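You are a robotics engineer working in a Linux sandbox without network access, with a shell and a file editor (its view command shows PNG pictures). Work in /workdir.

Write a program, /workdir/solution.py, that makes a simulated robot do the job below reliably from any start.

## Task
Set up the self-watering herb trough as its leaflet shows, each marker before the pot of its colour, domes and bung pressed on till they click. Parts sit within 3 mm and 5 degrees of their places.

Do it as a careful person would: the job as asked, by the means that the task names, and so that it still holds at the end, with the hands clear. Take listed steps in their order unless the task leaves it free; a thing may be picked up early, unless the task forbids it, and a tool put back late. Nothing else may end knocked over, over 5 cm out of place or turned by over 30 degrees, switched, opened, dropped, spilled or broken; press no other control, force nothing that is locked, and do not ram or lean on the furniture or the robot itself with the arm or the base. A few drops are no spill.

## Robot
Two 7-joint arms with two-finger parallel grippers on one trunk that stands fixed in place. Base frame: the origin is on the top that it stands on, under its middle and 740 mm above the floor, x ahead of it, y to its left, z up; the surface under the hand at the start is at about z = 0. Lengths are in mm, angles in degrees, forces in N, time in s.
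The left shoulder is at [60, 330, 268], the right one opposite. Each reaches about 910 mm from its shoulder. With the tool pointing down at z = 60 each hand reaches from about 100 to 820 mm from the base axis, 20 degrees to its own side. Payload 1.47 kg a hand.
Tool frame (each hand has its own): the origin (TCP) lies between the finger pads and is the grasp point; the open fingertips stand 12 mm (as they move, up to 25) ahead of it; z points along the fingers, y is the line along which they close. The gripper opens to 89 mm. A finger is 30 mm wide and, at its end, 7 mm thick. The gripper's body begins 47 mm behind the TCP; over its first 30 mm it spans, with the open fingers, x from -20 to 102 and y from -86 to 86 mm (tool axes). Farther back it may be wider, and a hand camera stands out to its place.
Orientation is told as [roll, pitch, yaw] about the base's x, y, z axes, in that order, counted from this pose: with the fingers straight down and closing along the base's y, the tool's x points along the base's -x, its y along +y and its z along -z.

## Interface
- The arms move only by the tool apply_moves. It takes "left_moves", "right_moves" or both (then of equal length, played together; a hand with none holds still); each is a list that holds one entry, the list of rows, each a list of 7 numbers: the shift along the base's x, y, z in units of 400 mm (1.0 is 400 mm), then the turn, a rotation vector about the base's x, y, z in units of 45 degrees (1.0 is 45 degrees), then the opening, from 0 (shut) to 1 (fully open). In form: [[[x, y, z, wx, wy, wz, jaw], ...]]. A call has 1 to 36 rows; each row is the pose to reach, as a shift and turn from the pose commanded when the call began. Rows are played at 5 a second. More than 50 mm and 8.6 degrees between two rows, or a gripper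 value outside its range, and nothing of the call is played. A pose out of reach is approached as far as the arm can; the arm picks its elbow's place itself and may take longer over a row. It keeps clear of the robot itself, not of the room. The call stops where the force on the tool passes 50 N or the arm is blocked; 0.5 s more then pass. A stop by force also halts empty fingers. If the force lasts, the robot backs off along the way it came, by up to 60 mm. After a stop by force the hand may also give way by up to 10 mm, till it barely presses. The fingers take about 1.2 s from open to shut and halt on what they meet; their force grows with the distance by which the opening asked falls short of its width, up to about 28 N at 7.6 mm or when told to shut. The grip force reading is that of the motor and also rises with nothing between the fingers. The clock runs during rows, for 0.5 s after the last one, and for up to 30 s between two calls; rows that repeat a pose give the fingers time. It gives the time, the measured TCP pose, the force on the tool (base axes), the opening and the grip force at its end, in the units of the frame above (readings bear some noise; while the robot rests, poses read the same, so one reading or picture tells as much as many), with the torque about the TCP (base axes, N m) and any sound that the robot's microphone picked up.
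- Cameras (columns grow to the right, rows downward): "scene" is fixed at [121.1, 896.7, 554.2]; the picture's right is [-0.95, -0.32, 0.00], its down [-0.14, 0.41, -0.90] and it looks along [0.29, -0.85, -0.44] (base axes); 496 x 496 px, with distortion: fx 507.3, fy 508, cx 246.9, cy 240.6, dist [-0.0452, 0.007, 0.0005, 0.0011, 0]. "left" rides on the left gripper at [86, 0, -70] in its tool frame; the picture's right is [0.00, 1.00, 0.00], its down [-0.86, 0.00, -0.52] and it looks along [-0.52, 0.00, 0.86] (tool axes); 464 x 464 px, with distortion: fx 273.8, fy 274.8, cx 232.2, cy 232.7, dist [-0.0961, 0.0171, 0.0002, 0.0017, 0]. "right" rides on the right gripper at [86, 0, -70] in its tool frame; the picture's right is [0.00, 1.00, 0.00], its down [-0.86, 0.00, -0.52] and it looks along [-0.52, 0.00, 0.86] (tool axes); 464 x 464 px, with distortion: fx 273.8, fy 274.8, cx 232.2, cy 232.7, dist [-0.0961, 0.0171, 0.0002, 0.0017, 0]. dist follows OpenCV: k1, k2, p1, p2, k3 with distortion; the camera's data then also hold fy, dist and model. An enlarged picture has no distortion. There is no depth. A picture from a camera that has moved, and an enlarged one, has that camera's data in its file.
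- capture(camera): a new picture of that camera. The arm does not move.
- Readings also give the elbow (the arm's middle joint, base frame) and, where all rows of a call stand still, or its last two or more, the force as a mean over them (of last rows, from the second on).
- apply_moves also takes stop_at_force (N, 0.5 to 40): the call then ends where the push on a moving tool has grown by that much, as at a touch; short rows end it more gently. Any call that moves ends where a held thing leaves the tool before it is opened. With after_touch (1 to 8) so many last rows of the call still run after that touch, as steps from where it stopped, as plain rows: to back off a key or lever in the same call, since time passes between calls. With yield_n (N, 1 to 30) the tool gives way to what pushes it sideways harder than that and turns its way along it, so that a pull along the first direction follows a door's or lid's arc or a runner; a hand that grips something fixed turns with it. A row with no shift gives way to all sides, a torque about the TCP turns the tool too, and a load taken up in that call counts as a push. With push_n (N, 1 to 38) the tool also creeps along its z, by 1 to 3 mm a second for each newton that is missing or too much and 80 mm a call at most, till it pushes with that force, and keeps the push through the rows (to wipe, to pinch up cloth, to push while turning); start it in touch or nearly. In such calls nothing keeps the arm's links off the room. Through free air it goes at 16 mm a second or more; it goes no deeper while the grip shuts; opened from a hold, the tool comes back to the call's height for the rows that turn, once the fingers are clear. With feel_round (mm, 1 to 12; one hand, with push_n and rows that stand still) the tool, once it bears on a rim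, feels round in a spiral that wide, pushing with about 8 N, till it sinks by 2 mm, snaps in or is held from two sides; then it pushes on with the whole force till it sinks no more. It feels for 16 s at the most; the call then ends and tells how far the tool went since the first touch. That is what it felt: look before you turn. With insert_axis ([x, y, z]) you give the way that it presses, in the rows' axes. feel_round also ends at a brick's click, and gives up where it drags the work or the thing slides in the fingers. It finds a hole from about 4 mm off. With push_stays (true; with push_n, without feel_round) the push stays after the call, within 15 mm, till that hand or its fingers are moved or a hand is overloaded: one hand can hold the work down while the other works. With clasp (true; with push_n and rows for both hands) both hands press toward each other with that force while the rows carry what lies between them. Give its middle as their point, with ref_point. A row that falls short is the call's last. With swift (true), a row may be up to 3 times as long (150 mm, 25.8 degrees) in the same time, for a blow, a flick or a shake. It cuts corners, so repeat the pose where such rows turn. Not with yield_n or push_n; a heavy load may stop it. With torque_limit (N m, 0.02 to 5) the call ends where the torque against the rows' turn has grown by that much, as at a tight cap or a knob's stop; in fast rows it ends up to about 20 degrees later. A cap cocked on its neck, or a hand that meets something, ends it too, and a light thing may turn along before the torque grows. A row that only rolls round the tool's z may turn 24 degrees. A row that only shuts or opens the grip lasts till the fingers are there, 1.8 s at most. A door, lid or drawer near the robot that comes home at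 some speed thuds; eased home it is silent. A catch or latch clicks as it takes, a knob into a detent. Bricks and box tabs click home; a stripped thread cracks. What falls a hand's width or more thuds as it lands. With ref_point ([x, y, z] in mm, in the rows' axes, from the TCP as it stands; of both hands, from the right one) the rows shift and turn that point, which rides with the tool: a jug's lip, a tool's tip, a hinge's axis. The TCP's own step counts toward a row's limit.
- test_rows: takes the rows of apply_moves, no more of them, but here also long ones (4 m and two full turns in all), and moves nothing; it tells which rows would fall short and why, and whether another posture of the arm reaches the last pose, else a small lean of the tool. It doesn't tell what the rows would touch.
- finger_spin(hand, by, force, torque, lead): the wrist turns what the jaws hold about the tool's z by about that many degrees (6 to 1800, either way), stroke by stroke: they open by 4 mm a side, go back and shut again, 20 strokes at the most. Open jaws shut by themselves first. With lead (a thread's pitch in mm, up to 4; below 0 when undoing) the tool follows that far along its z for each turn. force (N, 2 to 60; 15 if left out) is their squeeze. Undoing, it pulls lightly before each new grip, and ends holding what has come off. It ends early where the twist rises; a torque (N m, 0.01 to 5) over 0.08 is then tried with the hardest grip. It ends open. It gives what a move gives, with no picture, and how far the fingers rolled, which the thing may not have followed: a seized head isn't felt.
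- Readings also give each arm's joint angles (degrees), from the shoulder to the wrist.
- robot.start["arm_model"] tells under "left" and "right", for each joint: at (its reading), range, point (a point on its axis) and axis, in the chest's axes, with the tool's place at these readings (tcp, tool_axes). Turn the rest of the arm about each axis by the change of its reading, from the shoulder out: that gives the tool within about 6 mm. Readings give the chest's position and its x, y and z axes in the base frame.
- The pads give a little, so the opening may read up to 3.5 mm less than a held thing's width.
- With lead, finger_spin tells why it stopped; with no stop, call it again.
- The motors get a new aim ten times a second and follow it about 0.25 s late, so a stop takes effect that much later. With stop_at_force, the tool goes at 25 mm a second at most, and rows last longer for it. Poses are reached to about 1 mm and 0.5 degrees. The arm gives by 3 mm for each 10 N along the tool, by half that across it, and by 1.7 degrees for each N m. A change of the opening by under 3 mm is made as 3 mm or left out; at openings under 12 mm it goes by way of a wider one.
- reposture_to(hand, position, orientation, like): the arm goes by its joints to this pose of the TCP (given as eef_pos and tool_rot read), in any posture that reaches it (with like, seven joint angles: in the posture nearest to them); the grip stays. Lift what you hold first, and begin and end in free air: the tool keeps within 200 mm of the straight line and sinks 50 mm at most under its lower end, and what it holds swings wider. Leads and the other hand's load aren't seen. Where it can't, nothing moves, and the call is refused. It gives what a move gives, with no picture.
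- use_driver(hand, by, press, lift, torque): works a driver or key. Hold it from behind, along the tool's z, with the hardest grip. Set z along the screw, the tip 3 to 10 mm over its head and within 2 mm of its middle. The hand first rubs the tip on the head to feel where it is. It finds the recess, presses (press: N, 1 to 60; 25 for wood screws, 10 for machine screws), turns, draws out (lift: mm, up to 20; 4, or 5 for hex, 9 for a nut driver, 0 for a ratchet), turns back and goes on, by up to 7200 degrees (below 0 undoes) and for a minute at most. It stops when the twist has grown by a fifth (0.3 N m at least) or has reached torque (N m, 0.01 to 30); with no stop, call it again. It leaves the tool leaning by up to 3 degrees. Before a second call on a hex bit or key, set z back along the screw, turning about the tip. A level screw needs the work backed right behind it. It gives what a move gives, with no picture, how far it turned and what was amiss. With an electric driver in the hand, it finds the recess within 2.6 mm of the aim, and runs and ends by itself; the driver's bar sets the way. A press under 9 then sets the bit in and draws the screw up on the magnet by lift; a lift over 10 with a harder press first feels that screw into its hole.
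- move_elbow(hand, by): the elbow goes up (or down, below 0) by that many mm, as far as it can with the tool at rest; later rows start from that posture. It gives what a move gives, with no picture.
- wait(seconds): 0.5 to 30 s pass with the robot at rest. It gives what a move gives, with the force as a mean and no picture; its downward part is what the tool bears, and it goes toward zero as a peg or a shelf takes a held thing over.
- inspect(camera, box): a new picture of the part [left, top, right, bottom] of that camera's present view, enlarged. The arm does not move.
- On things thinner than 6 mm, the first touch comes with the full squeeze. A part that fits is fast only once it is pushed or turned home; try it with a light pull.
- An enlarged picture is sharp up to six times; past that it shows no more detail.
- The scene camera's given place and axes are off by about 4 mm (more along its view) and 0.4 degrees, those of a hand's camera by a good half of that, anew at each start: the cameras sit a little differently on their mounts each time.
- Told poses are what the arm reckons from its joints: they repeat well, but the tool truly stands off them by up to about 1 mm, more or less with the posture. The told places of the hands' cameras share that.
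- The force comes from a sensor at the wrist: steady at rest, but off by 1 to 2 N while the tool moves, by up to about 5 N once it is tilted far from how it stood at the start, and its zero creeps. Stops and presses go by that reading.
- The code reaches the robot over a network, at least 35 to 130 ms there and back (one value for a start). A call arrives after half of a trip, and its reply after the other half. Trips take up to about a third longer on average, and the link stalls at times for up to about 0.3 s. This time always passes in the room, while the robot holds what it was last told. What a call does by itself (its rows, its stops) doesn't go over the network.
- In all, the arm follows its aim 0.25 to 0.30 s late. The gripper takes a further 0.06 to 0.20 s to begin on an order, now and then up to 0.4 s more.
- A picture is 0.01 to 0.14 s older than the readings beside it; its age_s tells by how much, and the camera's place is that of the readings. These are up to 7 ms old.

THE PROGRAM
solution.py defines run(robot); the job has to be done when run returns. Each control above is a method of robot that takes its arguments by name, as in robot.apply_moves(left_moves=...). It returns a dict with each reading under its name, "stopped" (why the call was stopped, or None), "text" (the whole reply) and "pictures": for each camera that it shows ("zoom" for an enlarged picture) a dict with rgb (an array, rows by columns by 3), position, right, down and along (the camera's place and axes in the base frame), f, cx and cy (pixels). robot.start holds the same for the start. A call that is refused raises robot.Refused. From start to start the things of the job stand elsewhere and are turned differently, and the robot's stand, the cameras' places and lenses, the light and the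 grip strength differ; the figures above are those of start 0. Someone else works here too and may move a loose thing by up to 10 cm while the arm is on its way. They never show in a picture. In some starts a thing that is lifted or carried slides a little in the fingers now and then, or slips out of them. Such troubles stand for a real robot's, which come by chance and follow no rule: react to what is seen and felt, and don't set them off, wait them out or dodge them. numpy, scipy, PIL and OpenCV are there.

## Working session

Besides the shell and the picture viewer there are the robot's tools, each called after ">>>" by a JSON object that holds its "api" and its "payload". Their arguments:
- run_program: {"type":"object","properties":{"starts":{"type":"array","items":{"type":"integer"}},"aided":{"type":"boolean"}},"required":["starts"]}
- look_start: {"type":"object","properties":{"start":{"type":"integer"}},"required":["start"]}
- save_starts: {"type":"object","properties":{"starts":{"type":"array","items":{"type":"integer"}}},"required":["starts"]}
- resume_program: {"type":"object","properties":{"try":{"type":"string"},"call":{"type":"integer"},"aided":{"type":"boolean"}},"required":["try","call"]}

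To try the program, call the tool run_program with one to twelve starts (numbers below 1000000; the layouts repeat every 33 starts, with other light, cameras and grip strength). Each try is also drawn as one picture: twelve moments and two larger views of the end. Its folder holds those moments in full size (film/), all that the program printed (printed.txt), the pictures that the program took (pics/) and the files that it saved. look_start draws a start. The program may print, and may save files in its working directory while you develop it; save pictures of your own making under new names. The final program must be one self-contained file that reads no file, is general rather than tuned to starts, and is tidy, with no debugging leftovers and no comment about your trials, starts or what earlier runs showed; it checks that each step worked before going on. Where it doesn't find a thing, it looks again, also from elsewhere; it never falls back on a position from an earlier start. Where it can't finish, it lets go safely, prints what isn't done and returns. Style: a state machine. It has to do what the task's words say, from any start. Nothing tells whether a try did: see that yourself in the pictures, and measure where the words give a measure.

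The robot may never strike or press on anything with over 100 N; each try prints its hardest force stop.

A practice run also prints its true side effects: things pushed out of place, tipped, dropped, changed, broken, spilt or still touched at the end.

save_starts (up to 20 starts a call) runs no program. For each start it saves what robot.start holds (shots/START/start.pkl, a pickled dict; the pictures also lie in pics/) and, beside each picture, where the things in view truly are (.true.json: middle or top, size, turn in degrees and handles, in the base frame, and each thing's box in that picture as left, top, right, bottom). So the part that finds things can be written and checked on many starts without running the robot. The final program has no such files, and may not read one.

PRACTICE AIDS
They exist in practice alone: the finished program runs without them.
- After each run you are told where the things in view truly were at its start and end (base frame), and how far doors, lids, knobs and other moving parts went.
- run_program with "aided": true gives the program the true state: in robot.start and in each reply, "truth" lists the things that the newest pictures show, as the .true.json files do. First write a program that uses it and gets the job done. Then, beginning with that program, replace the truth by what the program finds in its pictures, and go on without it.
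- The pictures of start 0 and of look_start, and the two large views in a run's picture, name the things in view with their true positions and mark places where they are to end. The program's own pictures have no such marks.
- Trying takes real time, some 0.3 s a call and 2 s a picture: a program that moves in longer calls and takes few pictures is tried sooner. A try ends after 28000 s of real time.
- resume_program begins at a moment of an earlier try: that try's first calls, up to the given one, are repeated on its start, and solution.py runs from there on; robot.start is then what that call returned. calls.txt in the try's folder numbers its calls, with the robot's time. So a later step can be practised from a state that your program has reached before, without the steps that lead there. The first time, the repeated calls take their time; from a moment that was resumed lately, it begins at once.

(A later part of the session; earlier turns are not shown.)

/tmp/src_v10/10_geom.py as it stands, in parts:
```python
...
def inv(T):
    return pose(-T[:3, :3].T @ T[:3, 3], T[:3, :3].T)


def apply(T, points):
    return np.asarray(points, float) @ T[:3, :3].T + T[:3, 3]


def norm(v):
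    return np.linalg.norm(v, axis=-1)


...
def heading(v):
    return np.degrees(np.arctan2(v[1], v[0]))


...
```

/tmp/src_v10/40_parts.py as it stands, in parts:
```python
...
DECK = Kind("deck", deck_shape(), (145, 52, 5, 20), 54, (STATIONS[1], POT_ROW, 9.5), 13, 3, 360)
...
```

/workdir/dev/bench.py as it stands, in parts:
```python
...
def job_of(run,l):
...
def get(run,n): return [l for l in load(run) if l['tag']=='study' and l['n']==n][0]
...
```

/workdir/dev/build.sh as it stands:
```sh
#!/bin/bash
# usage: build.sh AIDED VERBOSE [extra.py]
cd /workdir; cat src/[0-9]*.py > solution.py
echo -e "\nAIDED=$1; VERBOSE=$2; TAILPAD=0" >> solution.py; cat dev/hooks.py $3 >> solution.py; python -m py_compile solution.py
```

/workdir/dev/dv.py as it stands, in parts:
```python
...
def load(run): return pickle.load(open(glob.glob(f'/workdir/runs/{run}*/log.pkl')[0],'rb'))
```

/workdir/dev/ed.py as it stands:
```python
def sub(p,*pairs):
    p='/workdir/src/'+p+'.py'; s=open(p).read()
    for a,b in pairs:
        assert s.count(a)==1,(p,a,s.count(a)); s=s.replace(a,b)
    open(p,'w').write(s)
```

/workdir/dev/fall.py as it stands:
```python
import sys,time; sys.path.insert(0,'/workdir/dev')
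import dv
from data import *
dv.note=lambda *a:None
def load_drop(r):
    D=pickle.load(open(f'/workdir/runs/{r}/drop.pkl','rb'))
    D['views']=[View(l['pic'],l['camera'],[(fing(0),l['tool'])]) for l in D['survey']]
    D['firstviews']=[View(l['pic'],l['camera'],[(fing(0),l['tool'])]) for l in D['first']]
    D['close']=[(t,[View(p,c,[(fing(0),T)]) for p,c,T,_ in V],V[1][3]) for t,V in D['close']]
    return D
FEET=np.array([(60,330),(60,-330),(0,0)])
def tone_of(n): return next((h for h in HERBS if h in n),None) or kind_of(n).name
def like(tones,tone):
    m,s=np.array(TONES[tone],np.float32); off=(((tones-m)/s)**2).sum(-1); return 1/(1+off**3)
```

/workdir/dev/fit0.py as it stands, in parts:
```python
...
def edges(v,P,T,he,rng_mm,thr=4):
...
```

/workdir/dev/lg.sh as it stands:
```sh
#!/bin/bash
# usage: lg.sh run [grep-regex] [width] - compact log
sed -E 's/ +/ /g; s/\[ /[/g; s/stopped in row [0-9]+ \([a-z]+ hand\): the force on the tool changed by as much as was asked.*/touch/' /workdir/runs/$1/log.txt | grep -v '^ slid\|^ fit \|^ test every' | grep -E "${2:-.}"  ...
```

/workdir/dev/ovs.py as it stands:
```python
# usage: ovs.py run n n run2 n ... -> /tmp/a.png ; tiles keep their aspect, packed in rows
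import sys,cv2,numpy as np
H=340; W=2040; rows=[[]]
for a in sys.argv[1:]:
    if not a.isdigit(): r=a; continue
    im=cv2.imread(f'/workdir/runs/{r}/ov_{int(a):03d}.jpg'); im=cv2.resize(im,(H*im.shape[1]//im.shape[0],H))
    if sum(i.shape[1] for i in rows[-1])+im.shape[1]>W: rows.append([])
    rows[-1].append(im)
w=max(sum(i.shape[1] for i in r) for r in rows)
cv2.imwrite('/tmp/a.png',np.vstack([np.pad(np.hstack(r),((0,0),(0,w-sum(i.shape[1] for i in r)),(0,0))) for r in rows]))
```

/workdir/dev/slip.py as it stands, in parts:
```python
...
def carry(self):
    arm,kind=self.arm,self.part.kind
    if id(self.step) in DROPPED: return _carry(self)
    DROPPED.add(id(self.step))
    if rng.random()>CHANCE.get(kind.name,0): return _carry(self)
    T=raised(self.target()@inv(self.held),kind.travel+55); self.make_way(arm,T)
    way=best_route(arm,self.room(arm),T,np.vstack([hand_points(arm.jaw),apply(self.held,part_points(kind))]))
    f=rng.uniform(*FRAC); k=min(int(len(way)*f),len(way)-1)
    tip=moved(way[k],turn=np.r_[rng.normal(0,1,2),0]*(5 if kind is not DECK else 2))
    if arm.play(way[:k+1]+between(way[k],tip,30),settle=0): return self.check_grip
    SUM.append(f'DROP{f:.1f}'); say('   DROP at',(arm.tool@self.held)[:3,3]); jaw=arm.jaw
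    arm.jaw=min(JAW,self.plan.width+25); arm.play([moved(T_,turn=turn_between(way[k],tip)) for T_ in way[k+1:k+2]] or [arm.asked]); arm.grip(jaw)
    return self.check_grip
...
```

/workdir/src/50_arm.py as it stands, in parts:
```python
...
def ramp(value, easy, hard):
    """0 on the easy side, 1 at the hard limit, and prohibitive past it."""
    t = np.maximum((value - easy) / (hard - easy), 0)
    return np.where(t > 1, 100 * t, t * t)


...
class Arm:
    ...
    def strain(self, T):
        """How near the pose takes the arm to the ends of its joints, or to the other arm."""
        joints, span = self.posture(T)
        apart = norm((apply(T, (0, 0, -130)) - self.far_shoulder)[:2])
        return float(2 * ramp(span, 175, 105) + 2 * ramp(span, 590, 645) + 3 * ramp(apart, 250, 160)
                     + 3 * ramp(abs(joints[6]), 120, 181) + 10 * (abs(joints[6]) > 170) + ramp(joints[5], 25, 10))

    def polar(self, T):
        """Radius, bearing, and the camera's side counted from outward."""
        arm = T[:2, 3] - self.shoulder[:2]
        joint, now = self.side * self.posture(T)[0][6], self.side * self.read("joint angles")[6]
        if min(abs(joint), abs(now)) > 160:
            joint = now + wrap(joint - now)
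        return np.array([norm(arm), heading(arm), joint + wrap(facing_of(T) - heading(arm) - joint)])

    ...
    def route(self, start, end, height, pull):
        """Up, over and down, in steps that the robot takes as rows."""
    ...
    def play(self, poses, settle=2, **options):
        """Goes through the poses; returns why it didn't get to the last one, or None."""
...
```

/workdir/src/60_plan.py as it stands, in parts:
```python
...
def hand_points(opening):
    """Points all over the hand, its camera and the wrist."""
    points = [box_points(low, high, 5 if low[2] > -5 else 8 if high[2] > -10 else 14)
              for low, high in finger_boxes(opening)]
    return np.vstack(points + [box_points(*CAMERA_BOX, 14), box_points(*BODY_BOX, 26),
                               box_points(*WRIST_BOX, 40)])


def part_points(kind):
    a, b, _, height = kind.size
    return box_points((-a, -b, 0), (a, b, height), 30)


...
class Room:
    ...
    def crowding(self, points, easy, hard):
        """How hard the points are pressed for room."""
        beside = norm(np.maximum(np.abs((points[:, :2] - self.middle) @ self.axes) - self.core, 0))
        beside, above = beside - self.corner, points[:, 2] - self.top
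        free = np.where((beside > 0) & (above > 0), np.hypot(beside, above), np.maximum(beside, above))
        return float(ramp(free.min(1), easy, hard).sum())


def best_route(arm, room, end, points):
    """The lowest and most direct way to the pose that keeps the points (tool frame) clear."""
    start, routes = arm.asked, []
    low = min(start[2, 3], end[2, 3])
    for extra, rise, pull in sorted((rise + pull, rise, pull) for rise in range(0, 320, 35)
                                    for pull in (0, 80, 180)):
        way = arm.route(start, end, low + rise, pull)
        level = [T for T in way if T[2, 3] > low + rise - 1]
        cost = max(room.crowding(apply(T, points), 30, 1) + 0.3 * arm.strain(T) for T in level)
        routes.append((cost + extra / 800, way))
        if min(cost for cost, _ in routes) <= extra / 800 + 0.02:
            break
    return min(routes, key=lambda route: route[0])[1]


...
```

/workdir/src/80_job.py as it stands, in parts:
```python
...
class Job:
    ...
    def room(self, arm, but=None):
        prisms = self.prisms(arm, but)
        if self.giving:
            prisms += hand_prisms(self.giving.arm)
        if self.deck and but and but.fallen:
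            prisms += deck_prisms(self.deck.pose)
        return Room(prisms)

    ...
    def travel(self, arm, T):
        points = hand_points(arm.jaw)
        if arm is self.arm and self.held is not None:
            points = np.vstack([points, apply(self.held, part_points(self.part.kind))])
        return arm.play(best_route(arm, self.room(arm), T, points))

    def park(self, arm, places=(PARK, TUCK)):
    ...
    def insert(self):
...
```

>>> {"api": "run_program", "payload": {"starts": [132,135,101,128], "aided": true}}

```text
start 132: the program ran to its end; ended at 106 s after 59 calls; force stops 0; side effects: none; picture: runs/037_start132/film.png
truly, at the start (base frame, mm): stoneware trough middle [341.0, 26.0, 27.0], turned -91.0 degrees; trough deck middle [480.0, 25.0, 10.0], turned -90.0 degrees; wick stick middle [181.0, 304.0, 39.0], turned -82.0 degrees; basil seedling pot middle [440.0, 335.0, 38.0], turned 117.0 degrees; basil marker middle [202.0, -347.0, 29.0], turned -78.0 degrees; wick stick middle [188.0, 254.0, 39.0], turned -82.0 degrees; mint seedling pot middle [567.0, 421.0, 38.0], turned -94.0 degrees; mint marker middle [170.0, -190.0, 29.0], turned -78.0 degrees; wick stick middle [195.0, 205.0, 39.0], turned -82.0 degrees; thyme seedling pot middle [193.0, 14.0, 38.0], turned 31.0 degrees; thyme marker middle [186.0, -268.0, 29.0], turned -78.0 degrees; level float middle [202.0, 155.0, 48.0], turned -82.0 degrees; seedling dome middle [339.0, -506.0, 32.0], turned -49.0 degrees; seedling dome middle [289.0, -384.0, 32.0], turned 27.0 degrees; seedling dome middle [568.0, -304.0, 32.0], turned -156.0 degrees; filler bung middle [425.0, -175.0, 11.0], turned -22.0 degrees
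truly, at the end (base frame, mm): stoneware trough middle [341.0, 27.0, 27.0], turned -91.0 degrees; trough deck middle [342.0, 27.0, 50.0], turned -91.0 degrees; wick stick middle [181.0, 304.0, 39.0], turned -82.0 degrees; basil seedling pot middle [440.0, 335.0, 38.0], turned 117.0 degrees; basil marker middle [202.0, -347.0, 29.0], turned -78.0 degrees; wick stick middle [188.0, 254.0, 39.0], turned -82.0 degrees; mint seedling pot middle [567.0, 421.0, 38.0], turned -94.0 degrees; mint marker middle [170.0, -190.0, 29.0], turned -78.0 degrees; wick stick middle [195.0, 205.0, 39.0], turned -82.0 degrees; thyme seedling pot middle [193.0, 14.0, 38.0], turned 31.0 degrees; thyme marker middle [186.0, -268.0, 29.0], turned -78.0 degrees; level float middle [202.0, 155.0, 48.0], turned -82.0 degrees; seedling dome middle [339.0, -506.0, 32.0], turned -49.0 degrees; seedling dome middle [289.0, -384.0, 32.0], turned 27.0 degrees; seedling dome middle [568.0, -304.0, 32.0], turned -156.0 degrees; filler bung middle [425.0, -175.0, 11.0], turned -22.0 degrees
Not done: wick, wick, wick, float, bung, basil pot, mint pot, thyme pot, basil marker, mint marker, thyme marker, dome, dome, dome
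|de done>finish leans [] real 110

start 135: the program ran to its end; ended at 109 s after 59 calls; force stops 0; side effects: none; picture: runs/037_start135/film.png
truly, at the start (base frame, mm): stoneware trough middle [338.0, 84.0, 27.0], turned -91.0 degrees; trough deck middle [480.0, 75.0, 10.0], turned -90.0 degrees; wick stick middle [267.0, 432.0, 39.0], turned -74.0 degrees; basil seedling pot middle [199.0, 536.0, 38.0], turned -96.0 degrees; basil marker middle [302.0, -314.0, 29.0], turned -76.0 degrees; wick stick middle [281.0, 384.0, 39.0], turned -74.0 degrees; mint seedling pot middle [485.0, 504.0, 38.0], turned 72.0 degrees; mint marker middle [263.0, -159.0, 29.0], turned -76.0 degrees; wick stick middle [294.0, 336.0, 39.0], turned -74.0 degrees; thyme seedling pot middle [161.0, 167.0, 38.0], turned -44.0 degrees; thyme marker middle [282.0, -237.0, 29.0], turned -76.0 degrees; level float middle [308.0, 288.0, 48.0], turned -74.0 degrees; seedling dome middle [422.0, -173.0, 32.0], turned -174.0 degrees; seedling dome middle [42.0, -161.0, 32.0], turned -53.0 degrees; seedling dome middle [433.0, -419.0, 32.0], turned 13.0 degrees; filler bung middle [252.0, -405.0, 11.0], turned -124.0 degrees
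truly, at the end (base frame, mm): stoneware trough middle [338.0, 85.0, 27.0], turned -91.0 degrees; trough deck middle [339.0, 86.0, 50.0], turned -91.0 degrees; wick stick middle [267.0, 432.0, 39.0], turned -74.0 degrees; basil seedling pot middle [199.0, 536.0, 38.0], turned -96.0 degrees; basil marker middle [302.0, -314.0, 29.0], turned -76.0 degrees; wick stick middle [281.0, 384.0, 39.0], turned -74.0 degrees; mint seedling pot middle [485.0, 504.0, 38.0], turned 72.0 degrees; mint marker middle [263.0, -159.0, 29.0], turned -76.0 degrees; wick stick middle [294.0, 336.0, 39.0], turned -74.0 degrees; thyme seedling pot middle [161.0, 167.0, 38.0], turned -44.0 degrees; thyme marker middle [282.0, -237.0, 29.0], turned -76.0 degrees; level float middle [308.0, 288.0, 48.0], turned -74.0 degrees; seedling dome middle [422.0, -173.0, 32.0], turned -174.0 degrees; seedling dome middle [42.0, -161.0, 32.0], turned -53.0 degrees; seedling dome middle [433.0, -419.0, 32.0], turned 13.0 degrees; filler bung middle [252.0, -405.0, 11.0], turned -124.0 degrees
Not done: wick, wick, wick, float, bung, basil pot, mint pot, thyme pot, basil marker, mint marker, thyme marker, dome, dome, dome
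|de done>finish leans [] real 109

start 101: the program ran to its end; ended at 95 s after 57 calls; force stops 0; side effects: none; picture: runs/037_start101/film.png
truly, at the start (base frame, mm): stoneware trough middle [196.0, -81.0, 27.0], turned -106.0 degrees; trough deck middle [396.0, -72.0, 10.0], turned -88.0 degrees; wick stick middle [295.0, 311.0, 39.0], turned -63.0 degrees; basil seedling pot middle [559.0, 258.0, 38.0], turned 119.0 degrees; basil marker middle [321.0, -508.0, 29.0], turned -71.0 degrees; wick stick middle [318.0, 267.0, 39.0], turned -63.0 degrees; mint marker middle [269.0, -356.0, 29.0], turned -71.0 degrees; wick stick middle [341.0, 222.0, 39.0], turned -63.0 degrees; thyme seedling pot middle [467.0, 203.0, 38.0], turned 3.0 degrees; thyme marker middle [295.0, -432.0, 29.0], turned -71.0 degrees; level float middle [364.0, 178.0, 48.0], turned -63.0 degrees; seedling dome middle [54.0, -560.0, 32.0], turned -65.0 degrees; seedling dome middle [422.0, -270.0, 32.0], turned -5.0 degrees; seedling dome middle [527.0, -470.0, 32.0], turned -71.0 degrees; filler bung middle [472.0, -380.0, 11.0], turned 57.0 degrees; wick block middle [329.0, 244.0, 11.0], turned -63.0 degrees
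truly, at the end (base frame, mm): stoneware trough middle [197.0, -81.0, 27.0], turned -106.0 degrees; trough deck middle [197.0, -80.0, 50.0], turned -106.0 degrees; wick stick middle [295.0, 311.0, 39.0], turned -63.0 degrees; basil seedling pot middle [559.0, 258.0, 38.0], turned 119.0 degrees; basil marker middle [321.0, -508.0, 29.0], turned -71.0 degrees; wick stick middle [318.0, 267.0, 39.0], turned -63.0 degrees; mint seedling pot middle [166.0, 433.0, 38.0], turned 6.0 degrees; mint marker middle [269.0, -356.0, 29.0], turned -71.0 degrees; wick stick middle [341.0, 222.0, 39.0], turned -63.0 degrees; thyme seedling pot middle [467.0, 203.0, 38.0], turned 3.0 degrees; thyme marker middle [295.0, -432.0, 29.0], turned -71.0 degrees; level float middle [364.0, 178.0, 48.0], turned -63.0 degrees; seedling dome middle [54.0, -560.0, 32.0], turned -65.0 degrees; seedling dome middle [422.0, -270.0, 32.0], turned -5.0 degrees; seedling dome middle [527.0, -470.0, 32.0], turned -71.0 degrees; filler bung middle [472.0, -380.0, 11.0], turned 57.0 degrees
Not done: wick, wick, wick, float, bung, basil pot, mint pot, thyme pot, basil marker, mint marker, thyme marker, dome, dome, dome
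|de done>finish leans [] real 102

start 128: the program ran to its end; ended at 95 s after 57 calls; force stops 0; side effects: none; picture: runs/037_start128/film.png
truly, at the start (base frame, mm): stoneware trough middle [272.0, -106.0, 27.0], turned -76.0 degrees; trough deck middle [455.0, -168.0, 10.0], turned -98.0 degrees; wick stick middle [341.0, 263.0, 39.0], turned -85.0 degrees; basil seedling pot middle [346.0, 377.0, 38.0], turned 165.0 degrees; basil marker middle [288.0, -555.0, 29.0], turned -86.0 degrees; wick stick middle [345.0, 213.0, 39.0], turned -85.0 degrees; mint seedling pot middle [183.0, 256.0, 38.0], turned 15.0 degrees; mint marker middle [278.0, -396.0, 29.0], turned -86.0 degrees; wick stick middle [349.0, 163.0, 39.0], turned -85.0 degrees; thyme seedling pot middle [478.0, 89.0, 38.0], turned -116.0 degrees; thyme marker middle [283.0, -476.0, 29.0], turned -86.0 degrees; level float middle [353.0, 113.0, 48.0], turned -85.0 degrees; seedling dome middle [424.0, -426.0, 32.0], turned 12.0 degrees; seedling dome middle [459.0, -583.0, 32.0], turned 108.0 degrees; filler bung middle [528.0, -487.0, 11.0], turned -76.0 degrees; herb trough leaflet middle [648.0, -123.0, 133.0], turned -91.0 degrees
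truly, at the end (base frame, mm): stoneware trough middle [272.0, -106.0, 27.0], turned -76.0 degrees; trough deck middle [273.0, -106.0, 50.0], turned -76.0 degrees; wick stick middle [341.0, 263.0, 39.0], turned -85.0 degrees; basil seedling pot middle [346.0, 377.0, 38.0], turned 165.0 degrees; basil marker middle [288.0, -555.0, 29.0], turned -86.0 degrees; wick stick middle [345.0, 213.0, 39.0], turned -85.0 degrees; mint seedling pot middle [183.0, 256.0, 38.0], turned 15.0 degrees; mint marker middle [278.0, -396.0, 29.0], turned -86.0 degrees; wick stick middle [349.0, 163.0, 39.0], turned -85.0 degrees; thyme seedling pot middle [478.0, 89.0, 38.0], turned -116.0 degrees; thyme marker middle [283.0, -476.0, 29.0], turned -86.0 degrees; level float middle [353.0, 113.0, 48.0], turned -85.0 degrees; seedling dome middle [424.0, -426.0, 32.0], turned 12.0 degrees; seedling dome middle [63.0, -509.0, 32.0], turned -74.0 degrees; seedling dome middle [459.0, -583.0, 32.0], turned 108.0 degrees; filler bung middle [528.0, -487.0, 11.0], turned -76.0 degrees
Not done: wick, wick, wick, float, bung, basil pot, mint pot, thyme pot, basil marker, mint marker, thyme marker, dome, dome, dome
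|de done>finish leans [] real 102
```

```bash
cd /workdir; dev/build.sh 1 0
```

```text
(no output)
```

>>> {"api": "run_program", "payload": {"starts": [136,137,138,139], "aided": true}}

```text
start 136: the program ran to its end; ended at 675 s after 382 calls; force stops 0; side effects: none; picture: runs/038_start136/film.png
truly, at the start (base frame, mm): stoneware trough middle [246.0, -204.0, 27.0], turned 92.0 degrees; trough deck middle [433.0, -237.0, 10.0], turned -104.0 degrees; wick stick middle [216.0, 140.0, 39.0], turned -61.0 degrees; basil seedling pot middle [560.0, 140.0, 38.0], turned -53.0 degrees; basil marker middle [257.0, -633.0, 29.0], turned -99.0 degrees; wick stick middle [240.0, 96.0, 39.0], turned -61.0 degrees; mint seedling pot middle [393.0, 9.0, 38.0], turned 158.0 degrees; mint marker middle [282.0, -475.0, 29.0], turned -99.0 degrees; wick stick middle [264.0, 52.0, 39.0], turned -61.0 degrees; thyme seedling pot middle [405.0, 176.0, 38.0], turned -170.0 degrees; thyme marker middle [269.0, -554.0, 29.0], turned -99.0 degrees; level float middle [289.0, 8.0, 48.0], turned -61.0 degrees; seedling dome middle [143.0, -559.0, 32.0], turned 56.0 degrees; seedling dome middle [371.0, -601.0, 32.0], turned -117.0 degrees; seedling dome middle [556.0, -590.0, 32.0], turned 177.0 degrees; filler bung middle [430.0, -511.0, 11.0], turned 160.0 degrees
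truly, at the end (base frame, mm): stoneware trough middle [247.0, -204.0, 27.0], turned 92.0 degrees; trough deck middle [248.0, -203.0, 50.0], turned -88.0 degrees; wick stick middle [259.0, -101.0, 42.0], turned -89.0 degrees; basil seedling pot middle [259.0, -102.0, 86.0], turned -96.0 degrees; basil marker middle [205.0, -103.0, 72.0], turned 92.0 degrees; wick stick middle [263.0, -257.0, 42.0], turned -104.0 degrees; mint seedling pot middle [262.0, -179.0, 86.0], turned 175.0 degrees; mint marker middle [207.0, -181.0, 72.0], turned 92.0 degrees; wick stick middle [261.0, -179.0, 42.0], turned -119.0 degrees; thyme seedling pot middle [264.0, -257.0, 86.0], turned -169.0 degrees; thyme marker middle [210.0, -259.0, 72.0], turned 92.0 degrees; level float middle [278.0, -320.0, 51.0], turned -121.0 degrees; seedling dome middle [259.0, -102.0, 128.0], turned 176.0 degrees; seedling dome middle [262.0, -179.0, 128.0], turned -41.0 degrees; seedling dome middle [264.0, -257.0, 128.0], turned -135.0 degrees; filler bung middle [230.0, -320.0, 51.0], turned 162.0 degrees
The herb trough is set up.
|de |wi |wi |wi |fl |bu |bpo |mpo |tpo |bma |mma |tma |do |do |do leans [0, 0, 0] real 686

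start 137: the program ran to its end; ended at 1072 s after 591 calls; force stops 0; side effects: none; picture: runs/038_start137/film.png
truly, at the start (base frame, mm): stoneware trough middle [177.0, -54.0, 27.0], turned 89.0 degrees; trough deck middle [453.0, -140.0, 10.0], turned -85.0 degrees; wick stick middle [345.0, 276.0, 39.0], turned -87.0 degrees; basil seedling pot middle [397.0, 377.0, 38.0], turned -173.0 degrees; basil marker middle [159.0, -468.0, 29.0], turned -111.0 degrees; wick stick middle [347.0, 226.0, 39.0], turned -87.0 degrees; mint seedling pot middle [250.0, 281.0, 38.0], turned -61.0 degrees; mint marker middle [218.0, -319.0, 29.0], turned -111.0 degrees; wick stick middle [350.0, 176.0, 39.0], turned -87.0 degrees; thyme seedling pot middle [548.0, 240.0, 38.0], turned -73.0 degrees; thyme marker middle [188.0, -394.0, 29.0], turned -111.0 degrees; level float middle [352.0, 126.0, 48.0], turned -87.0 degrees; seedling dome middle [527.0, -378.0, 32.0], turned -63.0 degrees; seedling dome middle [344.0, -580.0, 32.0], turned 102.0 degrees; seedling dome middle [324.0, -266.0, 32.0], turned -32.0 degrees; filler bung middle [297.0, -392.0, 11.0], turned -112.0 degrees
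truly, at the end (base frame, mm): stoneware trough middle [178.0, -53.0, 27.0], turned 89.0 degrees; trough deck middle [177.0, -54.0, 50.0], turned -91.0 degrees; basil seedling pot middle [194.0, 48.0, 86.0], turned 110.0 degrees; basil marker middle [140.0, 49.0, 72.0], turned 89.0 degrees; mint seedling pot middle [193.0, -30.0, 86.0], turned -122.0 degrees; mint marker middle [137.0, -29.0, 72.0], turned -91.0 degrees; thyme seedling pot middle [191.0, -109.0, 86.0], turned -134.0 degrees; level float middle [202.0, -173.0, 51.0], turned -103.0 degrees; seedling dome middle [191.0, -109.0, 128.0], turned -5.0 degrees; seedling dome middle [193.0, -30.0, 128.0], turned -153.0 degrees; seedling dome middle [194.0, 48.0, 128.0], turned 28.0 degrees; filler bung middle [154.0, -169.0, 51.0], turned -83.0 degrees
The herb trough is set up.
|de |wi |wi |wi |fl |bu |bpo locate>survey |bpo |mpo |tpo |bma lean4/4 verify>choose |bma(c13) lean6/6 verify>choose |bma lean1/6 verify>choose |bma feel |mma |tma |do |do |do lean3/2 lean4/2 review>choose choose>survey incomplete incomplete survey>hunt study+ |mma(c16) leans [0, 0, 0] real 1107

start 138: the program ran to its end; ended at 605 s after 316 calls; force stops 0; side effects: none; picture: runs/038_start138/film.png
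truly, at the start (base frame, mm): stoneware trough middle [109.0, -169.0, 27.0], turned 13.0 degrees; trough deck middle [368.0, -119.0, 10.0], turned -101.0 degrees; wick stick middle [169.0, 198.0, 39.0], turned -74.0 degrees; basil seedling pot middle [359.0, 100.0, 38.0], turned -51.0 degrees; basil marker middle [199.0, -555.0, 29.0], turned -96.0 degrees; wick stick middle [183.0, 150.0, 39.0], turned -74.0 degrees; mint seedling pot middle [375.0, 342.0, 38.0], turned 154.0 degrees; mint marker middle [216.0, -396.0, 29.0], turned -96.0 degrees; wick stick middle [197.0, 102.0, 39.0], turned -74.0 degrees; thyme seedling pot middle [379.0, 237.0, 38.0], turned -111.0 degrees; thyme marker middle [208.0, -475.0, 29.0], turned -96.0 degrees; level float middle [211.0, 54.0, 48.0], turned -74.0 degrees; seedling dome middle [199.0, -715.0, 32.0], turned -23.0 degrees; seedling dome middle [331.0, -493.0, 32.0], turned -140.0 degrees; seedling dome middle [398.0, -673.0, 32.0], turned 166.0 degrees; filler bung middle [313.0, -351.0, 11.0], turned -128.0 degrees
truly, at the end (base frame, mm): stoneware trough middle [109.0, -169.0, 27.0], turned 13.0 degrees; trough deck middle [44.0, -85.0, 36.0], turned -174.0 degrees; wick stick middle [169.0, 198.0, 39.0], turned -74.0 degrees; basil seedling pot middle [359.0, 100.0, 38.0], turned -51.0 degrees; basil marker middle [199.0, -555.0, 29.0], turned -96.0 degrees; wick stick middle [183.0, 150.0, 39.0], turned -74.0 degrees; mint seedling pot middle [375.0, 342.0, 38.0], turned 154.0 degrees; mint marker middle [216.0, -396.0, 29.0], turned -96.0 degrees; wick stick middle [197.0, 102.0, 39.0], turned -74.0 degrees; thyme seedling pot middle [379.0, 237.0, 38.0], turned -111.0 degrees; thyme marker middle [208.0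, -475.0, 29.0], turned -96.0 degrees; level float middle [211.0, 54.0, 48.0], turned -74.0 degrees; seedling dome middle [199.0, -715.0, 32.0], turned -23.0 degrees; seedling dome middle [331.0, -493.0, 32.0], turned -140.0 degrees; seedling dome middle [398.0, -673.0, 32.0], turned 166.0 degrees; filler bung middle [313.0, -351.0, 11.0], turned -128.0 degrees
Not done: deck, wick, wick, wick, float, bung, basil pot, mint pot, thyme pot, basil marker, mint marker, thyme marker, dome, dome, dome
|de [stopped in row 22 (right hand): the held thing left the tool] carry>check_grip check_grip>recover LYING(h deck,[44, -85, 36],134) study- recover>survey incomplete incomplete survey>hunt choose>survey incomplete incomplete survey>hunt choose>survey incomplete incomplete survey>hunt choose>survey incomplete incomplete survey>hunt choose>survey incomplete incomplete survey>hunt choose>finish leans [] real 559

start 139: the program ran to its end; ended at 712 s after 409 calls; force stops 0; side effects: none; picture: runs/038_start139/film.png
truly, at the start (base frame, mm): stoneware trough middle [162.0, 22.0, 27.0], turned -82.0 degrees; trough deck middle [416.0, -37.0, 10.0], turned -88.0 degrees; basil seedling pot middle [535.0, 441.0, 38.0], turned 15.0 degrees; basil marker middle [237.0, -390.0, 29.0], turned -82.0 degrees; mint seedling pot middle [369.0, 413.0, 38.0], turned -69.0 degrees; mint marker middle [214.0, -231.0, 29.0], turned -82.0 degrees; wick stick middle [232.0, 333.0, 39.0], turned -69.0 degrees; thyme seedling pot middle [374.0, 233.0, 38.0], turned 128.0 degrees; thyme marker middle [226.0, -310.0, 29.0], turned -82.0 degrees; level float middle [250.0, 286.0, 48.0], turned -69.0 degrees; seedling dome middle [467.0, -294.0, 32.0], turned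 -140.0 degrees; seedling dome middle [365.0, -302.0, 32.0], turned -10.0 degrees; seedling dome middle [88.0, -212.0, 32.0], turned -87.0 degrees; filler bung middle [313.0, 37.0, 11.0], turned 168.0 degrees; herb trough leaflet middle [599.0, 4.0, 133.0], turned -89.0 degrees; wick block middle [223.0, 356.0, 11.0], turned -69.0 degrees
truly, at the end (base frame, mm): stoneware trough middle [163.0, 23.0, 27.0], turned -81.0 degrees; trough deck middle [164.0, 23.0, 50.0], turned -82.0 degrees; wick stick middle [173.0, 49.0, 42.0], turned -163.0 degrees; basil seedling pot middle [163.0, 126.0, 86.0], turned -67.0 degrees; basil marker middle [109.0, 118.0, 72.0], turned -81.0 degrees; wick stick middle [185.0, -28.0, 42.0], turned -150.0 degrees; mint seedling pot middle [174.0, 49.0, 86.0], turned -150.0 degrees; mint marker middle [120.0, 41.0, 72.0], turned -82.0 degrees; wick stick middle [162.0, 126.0, 42.0], turned -149.0 degrees; thyme seedling pot middle [185.0, -28.0, 86.0], turned 78.0 degrees; thyme marker middle [132.0, -36.0, 72.0], turned -81.0 degrees; level float middle [207.0, -89.0, 51.0], turned -118.0 degrees; seedling dome middle [174.0, 49.0, 128.0], turned -72.0 degrees; seedling dome middle [163.0, 126.0, 128.0], turned 72.0 degrees; seedling dome middle [185.0, -28.0, 128.0], turned -94.0 degrees; filler bung middle [160.0, -95.0, 51.0], turned 117.0 degrees
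The herb trough is set up.
|de |wi |wi |wi |fl |bu feel |bpo |mpo |tpo |bma |mma lean2/6 verify>choose |mma |tma |do |do |do leans [0, 0, 0] real 725
```

```bash
cd /workdir; dev/lg.sh 038_start138 '.' 260 | sed -n '/== deck/,$p' | head -12 | cut -c1-330; python3 dev/ovs.py 038_start138 2 3; python3 - <<'EOF'
import cv2,numpy as np
a=cv2.imread('/tmp/a.png'); b=cv2.imread('/workdir/runs/038_start138/film.png')[600:]
w=max(a.shape[1],b.shape[1]); cv2.imwrite('/tmp/a.png',np.vstack([np.pad(x,((0,0),(0,w-x.shape[1]),(0,0))) for x in (a,b)]))
EOF
```

```text
== deck t=45.2 right cost 1.53 w 54 lean 10 polar [397. 36. 118.] [173. 64. 24.] sp 70 G [-25. 10.3 33.4] slant 10 q [-28. -34. 2. 119. 1. 95. -2.]
 sight trough #0 at [108.5 -169.6 -0.5] d [0.4 -0.1 -0.5] [-0.2 -0. -0. ] sc 0.87 sh 0.96 TRUE err [-0.5 -0.5 -1. ] tilt 0.2/0
 sight deck #1 at [368. -119.7 -0.9] d [1.1 -0.3 -0.9] [-0.1 -0.1 0.1] sc 0.92 sh 0.99 TRUE err [-0. -0.6 -0.9] tilt 0.2/0
 there deck 0.84
 r 68.4 n1 {'stop_at_force': 8} err [0.2 -0. 0. ] [-0. 0.2 0.2] F [-0.1 0.8 -0.1] op 70.0 0.0
 held deck #2 at [366.8 -119.7 68.8] d [-0.7 0.3 -0.2] [-0.2 -0.1 0. ] sc 0.82 sh 0.81 TRUE err [-0.3 0.3 -1.2] tilt 0.2/0
 r 78.8 n24 err [-0.1 -0. 87.1] [-0.4 0. -0.4] F [-0.3 0.5 0. ] op 44.9 0.0 the right upper arm leant on something, up to 8 N stopped in row 22 (right hand): the held thing left the tool; the commanded pose is now the measured one
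 >>> carry -> check_grip t=78.8
 >>> check_grip -> recover t=79.9
 LYING trough deck [44.0, -85.0, 36.0] 134
 study deck #3 near [108.4 -169.6 205.2] ->
 >>> recover -> survey t=100.7
```

View /tmp/a.png

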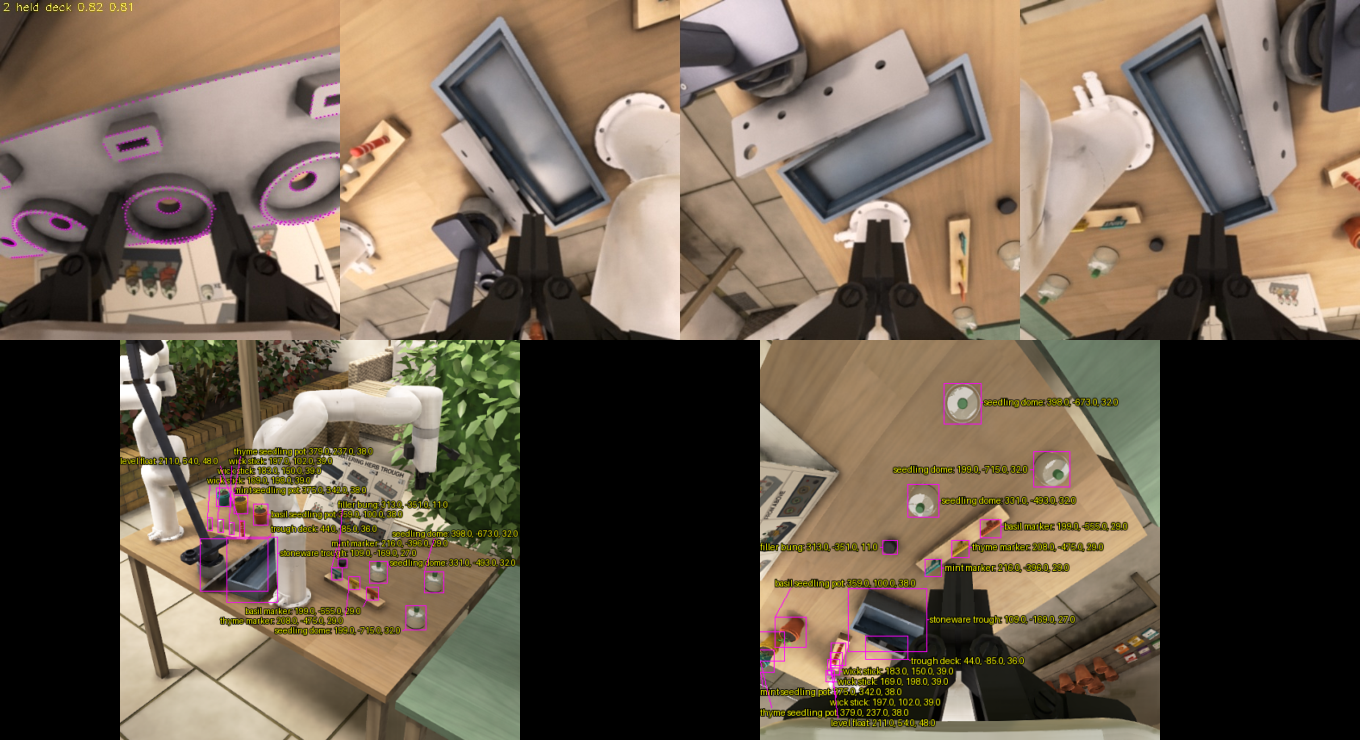

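```bash
cd /workdir; grep -l "leant on" runs/*/log.txt | while read f; do echo $f $(grep -o "the [a-z]* [a-z ]* leant on[^N]*N" $f | sort | uniq -c | head -3); done; ls runs/038_start138/film; cat > /tmp/t12.py <<'EOF'
import sys; sys.path.insert(0,"/workdir/dev")
from bench import *
M=pickle.load(open('runs/038_start138/moves.pkl','rb'))
i=[k for k,m in enumerate(M) if m[5] and 'left the tool' in m[5]][0]; m=M[i]
print(m[1][:3,3],m[2][:3,3],m[3][:3,3],M[i-1][8],m[8])
l=get('038_start138',3); J,_=job_of('038_start138',l); arm=J.arms[1]
held=inv(m[3])@l['lead']
class L: last={'right_joint angles':M[i-1][8]}
arm.link=L; arm.asked=m[1]
for T in arm.route(m[1],m[2],m[3][2,3],0)[::2]:
    P=apply(T@held,DECK.shape.edges[:,:3]); d=norm(P[:,:2]-arm.shoulder[:2]); print(arm.polar(T).round(),(T@held)[:3,3].round(),round(d.min()),round(heading(P[d.argmin()]-arm.shoulder)),round(norm(P[:,:2]).min()))
EOF
python3 /tmp/t12.py
```

```text
runs/038_start138/log.txt 1 the right upper arm leant on something, up to 8 N
00_0s.png
01_26s.png
02_55s.png
03_79s.png
04_114s.png
05_145s.png
06_194s.png
07_260s.png
08_329s.png
09_410s.png
10_512s.png
11_605s.png
[382.5 -97.5 102.4] [ 135.14 -175.09  141.6 ] [ 135.  -175.1  228.7] [  20.6   -4.2   18.4  145.8  -13.4   34.7 -104.3] [ 19.1 -70.   33.5 155.7  23.   96.3 -55.8]
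[397.  36. 118.] [ 367. -120.  111.] 244 20 331
[397.  36. 118.] [ 367. -120.  195.] 244 20 331
[352.  41.  99.] [ 304. -115.  195.] 175 36 272
[307.  47.  81.] [ 245. -118.  195.] 136 53 214
[262.  53.  62.] [ 192. -128.  195.] 89 57 169
[217.  59.  43.] [ 146. -146.  195.] 78 101 143
[172.  64.  24.] [ 109. -170.  195.] 94 102 137
[172.  64.  24.] [ 109. -170.  108.] 94 102 137
```

```bash
cd /workdir; cat > /tmp/e.py <<'EOF'
import sys; sys.path.insert(0,'/workdir/dev')
from ed import sub
sub('60_plan',('''def best_route(arm, room, end, points):
    """The lowest and most direct way to the pose that keeps the points (tool frame) clear."""
    start, routes = arm.asked, []
    low = min(start[2, 3], end[2, 3])
''','''def best_route(arm, room, end, load):
    """The lowest and most direct way to the pose for the hand and its load (points in the tool's frame)."""
    start, routes, points = arm.asked, [], np.vstack([hand_points(arm.jaw), load])
    low = min(start[2, 3], end[2, 3])

    def cost_at(T):
        by_shoulder = ramp(norm(apply(T, load) - arm.shoulder), 170, 135).max(initial=0)
        return room.crowding(apply(T, points), 30, 1) + by_shoulder + 0.3 * arm.strain(T)

'''),
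('''        level = [T for T in way if T[2, 3] > low + rise - 1]
        cost = max(room.crowding(apply(T, points), 30, 1) + 0.3 * arm.strain(T) for T in level)
        routes.append((cost + extra / 800, way))
''','''        routes.append((max(cost_at(T) for T in way if T[2, 3] > low + rise - 1) + extra / 800, way))
'''))
sub('80_job',('''        points = hand_points(arm.jaw)
        if arm is self.arm and self.held is not None:
            points = np.vstack([points, apply(self.held, part_points(self.part.kind))])
        return arm.play(best_route(arm, self.room(arm), T, points))
''','''        laden = arm is self.arm and self.held is not None
        load = apply(self.held, part_points(self.part.kind)) if laden else np.zeros((0, 3))
        return arm.play(best_route(arm, self.room(arm), T, load))
'''))
EOF
python3 /tmp/e.py; sed -i 's/best_route(arm,self.room(arm),T,np.vstack(\[hand_points(arm.jaw),apply(self.held,part_points(kind))\]))/best_route(arm,self.room(arm),T,apply(self.held,part_points(kind)))/' dev/slip.py; cat >> /tmp/t12.py <<'EOF'
print(); arm.jaw=45
for T in best_route(arm,J.room(arm),m[2],apply(held,part_points(DECK)))[::2]:
    P=apply(T@held,DECK.shape.edges[:,:3]); print(arm.polar(T).round(),(T@held)[:3,3].round(),round(norm(P[:,:2]-arm.shoulder[:2]).min()),round(norm(P-arm.shoulder).min()))
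EOF
python3 /tmp/t12.py | tail -8; dev/lg.sh 038_start137 '.' 215 | sed -n '/== basil marker/,/== mint marker/p' | grep -v 'sight deck\|there'
```

```text
[172.  64.  24.] [ 109. -170.  108.] 94 102 137

[397.  36. 118.] [ 367. -120.   69.] 244 310
[352.  41.  99.] [ 304. -115.   77.] 175 253
[307.  47.  81.] [ 245. -118.   85.] 136 222
[262.  53.  62.] [ 192. -128.   92.] 89 190
[217.  59.  43.] [ 146. -146.  100.] 78 178
[172.  64.  24.] [ 109. -170.  108.] 94 178
== basil marker t=466.0 right cost 2.33 w 2.8 lean 15 polar [175. -56. -55.] [394. 78. 11.] sp 18.8 G [-6.5 0. 61.4] slant 15 q [-111. -17. -4. 106. -1. 91. 1.]
 sight marker #69 at [159.5 -469.4 5.3] d [-1.2 -1.2 0.3] [-1.2 -0.6 -0.1] sc 0.85 sh 0.97 TRUE err [0.3 -0.8 0.3] tilt 1.4/1
 r 473.8 n1 {'stop_at_force': 8} err [-0.1 -0. -0.2] [0. 0.1 0.2] F [0.8 0.2 0.1] op 18.7 0.0
 r 494.1 n11 {'stop_at_force': 11} err [0.2 0.5 6.7] [0. 0. -0.] F [-0.4 0.5 1. ] op 2.9 25.0 touch
 in [0.2 0.5 1.7]
 MARKER basil marker [142.0, 48.0, 72.0] 4 None
 sight marker #73 at [144.3 48.7 48.6] d [3.5 0.6 1.6] [0.1 -0.9 0.6] sc 0.76 sh 0.67 TRUE err [1.9 0.6 0.6] tilt 1.0/4
 off marker [0.5 1.9 -0. ] tilt 3.9 TRUE err [-0. -0.4 -0.9] tilt 3.8/4
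 >>> verify -> choose t=497.3
== basil marker t=505.3 left cost 12.52 w 46 lean 0 polar [295. -73. 72.] [293. -74. 73.] sp 62 G [0. 0. 52.4] slant 4 q [-111. -17. -3. 106. -1. 91. 1.]
 sight marker #74 at [142.1 48.3 46.9] d [1.7 0.5 -0.3] [-0. -1.7 -0.2] sc 0.88 sh 0.92 TRUE err [1. 0.2 -1.2] tilt 2.1/4
 l 519.0 n1 {'stop_at_force': 8} err [-0.1 0.7 0.4] [-0.1 -0.1 0. ] F [0. -0.6 1. ] op 61.6 0.1
 held marker #75 at [141.4 48.2 116.7] d [-2.3 0. 0. ] [0.1 3.3 0.3] sc 0.87 sh 0.96 TRUE err [0.8 0.2 -1.3] tilt 3.3/3
 held marker #77 at [140.8 47.9 133.5] d [-2.1 0. 0.2] [0.1 3.5 0.4] sc 0.88 sh 1.00 TRUE err [0.9 0.8 -0.5] tilt 0.3/0
 held marker #78 at [141.4 48.6 66.9] d [-2.2 0. -0.2] [0.1 3.1 0.4] sc 0.86 sh 1.00 TRUE err [0.3 0.7 -1.1] tilt 0.4/0
 l 530.7 n11 {'stop_at_force': 11} err [0.4 -0.8 4.8] [0.1 0.1 -0.2] F [0.6 -0.3 1.4] op 46.0 23.5 touch
 in [0.3 -0.7 -0.2]
 MARKER basil marker [139.0, 48.0, 72.0] 6 None
 sight marker #81 at [142.3 48.3 47.3] d [0.9 -0.5 0.3] [-0.1 -6. -0. ] sc 0.83 sh 0.95 TRUE err [0.8 0.4 -0.8] tilt 5.9/6
 off marker [0.5 -2.8 -0.2] tilt 5.9 TRUE err [0.7 0.4 -1.1] tilt 5.8/6
 >>> verify -> choose t=534.0
== basil marker t=541.8 left cost 2.18 w 2.8 lean 0 polar [292. -75. -16.] [293. -74. -17.] sp 18.8 G [0. 0. 59.1] slant 6 q [-44. -13. -1. 103. -0. 91. 0.]
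 sight marker #82 at [142.6 48.1 47.9] d [0.5 -0.2 0.9] [0.2 -0. -0. ] sc 0.74 sh 0.93 TRUE err [1.1 0.1 -0.3] tilt 5.8/6
 l 551.3 n1 {'stop_at_force': 8} err [0.1 0.3 0.4] [-0. -0.2 0.2] F [0.4 -0.3 0.6] op 18.7 0.0
 l 562.2 n11 {'stop_at_force': 11} err [0.4 -0.6 5.9] [-0.1 0.2 0.1] F [0.2 -0.2 2. ] op 2.9 24.9 touch
 in [0.2 -0.7 0.9]
 sight marker #86 at [136.8 53.2 47.3] d [-4.9 4.2 0.5] [-0.3 1. 0.2] sc 0.66 sh 0.75 TRUE err [-1.8 5.3 -0.7] tilt 0.9/6
 off marker [-4.2 -4.4 0.5] tilt 1.0 TRUE err [-1.8 5.3 -0.7] tilt 0.9/6
 >>> verify -> choose t=565.4
== basil marker t=572.4 left cost 2.43 w 2.8 lean 0 polar [287. -74. -17.] [293. -74. -18.] sp 18.8 G [0. 0. 59.1] slant 1 q [-42. -13. -2. 103. -1. 91. 0.]
 sight marker #87 at [136.4 52.2 45.3] d [-0.4 -1. -1.9] [3.1 -0.4 -1.3] sc 0.70 sh 0.76 TRUE err [-2.4 3. -2.7] tilt 3.0/6
 l 581.6 n1 {'stop_at_force': 8} err [-0. -0.5 0.2] [-0.1 -0.2 0.1] F [0.6 -0.6 0.6] op 18.7 0.0
 l 591.8 n11 {'stop_at_force': 11} err [-0.1 -1.1 15.1] [0.1 0. -0. ] F [0.3 -0.4 0.9] op 2.9 24.5 touch
 in [-0.1 -0.9 10.1]
 l 598.4 n1 {'push_n': 10, 'feel_round': 3, 'insert_axis': [0, 0, -1]} err [2. 4.6 -11.8] [0.4 0.5 -0.1] F [0.2 -0.3 1.8] op 2.9 25.0 the left tool went since the first touch: [1.5, 5.1, -12.0] stopped in row 3 (lef
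 in [1.4 4.1 -1.7]
 MARKER basil marker [140.0, 49.0, 72.0] 0 None
 sight marker #91 at [140.3 49. 48.4] d [-0.5 -0.5 1.1] [-0.2 0.7 0.6] sc 0.91 sh 0.96 TRUE err [0.5 0. 0.4] tilt 0.6/0
 off marker [-0.2 0.2 0.1] tilt 0.5 TRUE err [1. 0.6 -0.7] tilt 0.6/0
== mint marker t=608.5 right cost 2.63 w 2.8 lean 20 polar [162. 7. 63.] [320. 76. 13.] sp 18.8 G [8.6 0. 61.7] slant 20 q [-44. -14. -1. 103. -0. 91. 0.]
```

```bash
cd /workdir; dev/lg.sh 038_start137 '.' 200 | sed -n '/== mint marker/,$p' | grep 'marker\|>>>\|==' | grep -v 'there' | tail -32; python3 dev/ovs.py 038_start137 73 81 86 87 91 $(grep 'sight marker' runs/038_start137/log.txt | grep -o '#[0-9]*' | tr -d '#' | tail -7)
```

```text
 MARKER thyme marker [136.0, -108.0, 72.0] 0 None
 sight marker #101 at [135.6 -105. 49.4] d [-0.1 1.4 1.7] [1. -0.2 0.2] sc 0.87 sh 0.89 TRUE err [-0.3 2.5 1.4] tilt 1.1/0
 off marker [1. -0.3 0.1] tilt 0.4 TRUE err [-0.4 0.6 -0.2] tilt 0.5/0
== dome t=673.3 right cost 0.45 w 16 lean 0 polar [273. 13. 2.] [401. 70. 3.] sp 32 G [0. 0. 75.5] slant 0 q [81. -19. -4. 144. -6. 80. -9.]
== dome t=713.4 right cost 0.48 w 16 lean 0 polar [378. -41. -4.] [329. 66. -7.] sp 32 G [0. 0. 75.5] slant 0 q [74. -14. -4. 128. -1. 65. -4.]
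== dome t=754.5 right cost 0.49 w 16 lean 0 polar [470. -6. 6.] [258. 59. -1.] sp 32 G [0. 0. 75.5] slant 0 q [62. -29. 3. 140. 2. 69. 4.]
 sight marker #124 at [140.4 49.4 47.3] d [-0.2 -0. -0.9] [-0. -0.1 0. ] sc 0.81 sh 0.94 TRUE err [0.3 0.4 -0.7] tilt 0.2/0
 off marker [0. -0. -0.1] tilt 0.0 TRUE err [0.6 0.4 0.1] tilt 0.2/0
 sight marker #128 at [138.4 -28.9 47.1] d [-1.3 0.2 -0.9] [0. -2. -0.4] sc 0.80 sh 0.93 TRUE err [0.4 0.1 -1. ] tilt 2.3/2
 off marker [-0.2 -1.8 0. ] tilt 3.4 TRUE err [1.3 0.1 -0.1] tilt 3.6/2
 sight marker #130 at [137. -28.9 49.3] d [0.5 -0.1 -3.2] [-0.2 -2.7 -0.3] sc 0.89 sh 0.81 TRUE err [-0.9 0.2 1.3] tilt 2.0/2
 off marker [0.2 -2. -0.3] tilt 3.6 TRUE err [-1.6 0.3 4.3] tilt 2.9/2
 sight marker #134 at [135.6 -107.5 46.9] d [-0.2 -0. -0.3] [-0.2 0.4 -0.5] sc 0.87 sh 0.93 TRUE err [-0.4 -0.5 -1.1] tilt 0.1/0
 off marker [-0.1 -0. -0.1] tilt 0.3 TRUE err [-0.4 -0.4 -0.9] tilt 0.1/0
 >>> review -> choose t=838.1
 >>> choose -> survey t=838.1
 >>> survey -> hunt t=929.3
 study marker #141 near [135.4 -28.7 76.3] -> [137.7 -28.8 71.8] TRUE err [0.7 0.2 -0.2] tilt 2.0/2 tilt 2
== mint marker t=992.4 right cost 16.16 w 46 lean 0 polar [311. 76. 103.] [312. 75. 104.] sp 62 G [0. 0. 52.4] slant 2 q [-44. -14. -1. 103. -0. 91. 0.]
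 sight marker #142 at [137.7 -28.8 47. ] d [-0.8 0. -0.8] [0.1 0.3 0. ] sc 0.91 sh 0.98 TRUE err [0. 0.3 -1. ] tilt 1.7/2
 held marker #143 at [138. -28.8 117.5] d [1.1 -0.2 -0.1] [-0.1 -1.8 0.2] sc 0.79 sh 0.97 TRUE err [-0.8 0.3 -0.5] tilt 1.8/2
 held marker #145 at [138.7 -27.6 168. ] d [1.3 -0.2 -0.4] [-0.2 -1.7 -0.1] sc 0.94 sh 1.00 TRUE err [-0.2 0.3 -1. ] tilt 0.4/0
 held marker #146 at [136.3 -29.5 68.6] d [0.9 -0.1 0.1] [0.2 -1.7 0.3] sc 0.87 sh 1.00 TRUE err [-0.8 -0.6 -1.4] tilt 0.3/1
 MARKER mint marker [137.0, -29.0, 72.0] 0 None
 sight marker #149 at [137. -28.5 46.7] d [-0.5 0.4 0.1] [0. 0.1 -0.1] sc 0.87 sh 0.96 TRUE err [0.1 0.5 -1.3] tilt 0.2/0
 off marker [0.4 0.3 -0.2] tilt 0.2 TRUE err [0.3 0.5 -1.5] tilt 0.2/0
 sight marker #151 at [139. 48.8 47.2] d [0.4 -0.1 -1.7] [-0.4 0.2 -0. ] sc 0.83 sh 0.93 TRUE err [-0.9 -0. -0.8] tilt 0.6/0
 off marker [-0.1 0. -0.1] tilt 0.3 TRUE err [-1.4 0.1 0.8] tilt 0.1/0
 sight marker #155 at [136.7 -28.6 46.9] d [-0.6 0.2 -0.3] [0.3 0.8 0.1] sc 0.86 sh 0.94 TRUE err [-0.2 0.3 -1.1] tilt 0.5/0
 off marker [-0. -0.1 -0.2] tilt 0.4 TRUE err [-0.1 0.3 -1. ] tilt 0.4/0
 sight marker #159 at [135. -107.4 46.4] d [-0.3 -0.1 -0.7] [-0.2 0.7 -0.3] sc 0.87 sh 0.93 TRUE err [-1. 0.6 -1.6] tilt 0.2/0
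 off marker [-0. -0. -0.2] tilt 0.4 TRUE err [-1. 0.6 -1. ] tilt 0.1/0
```

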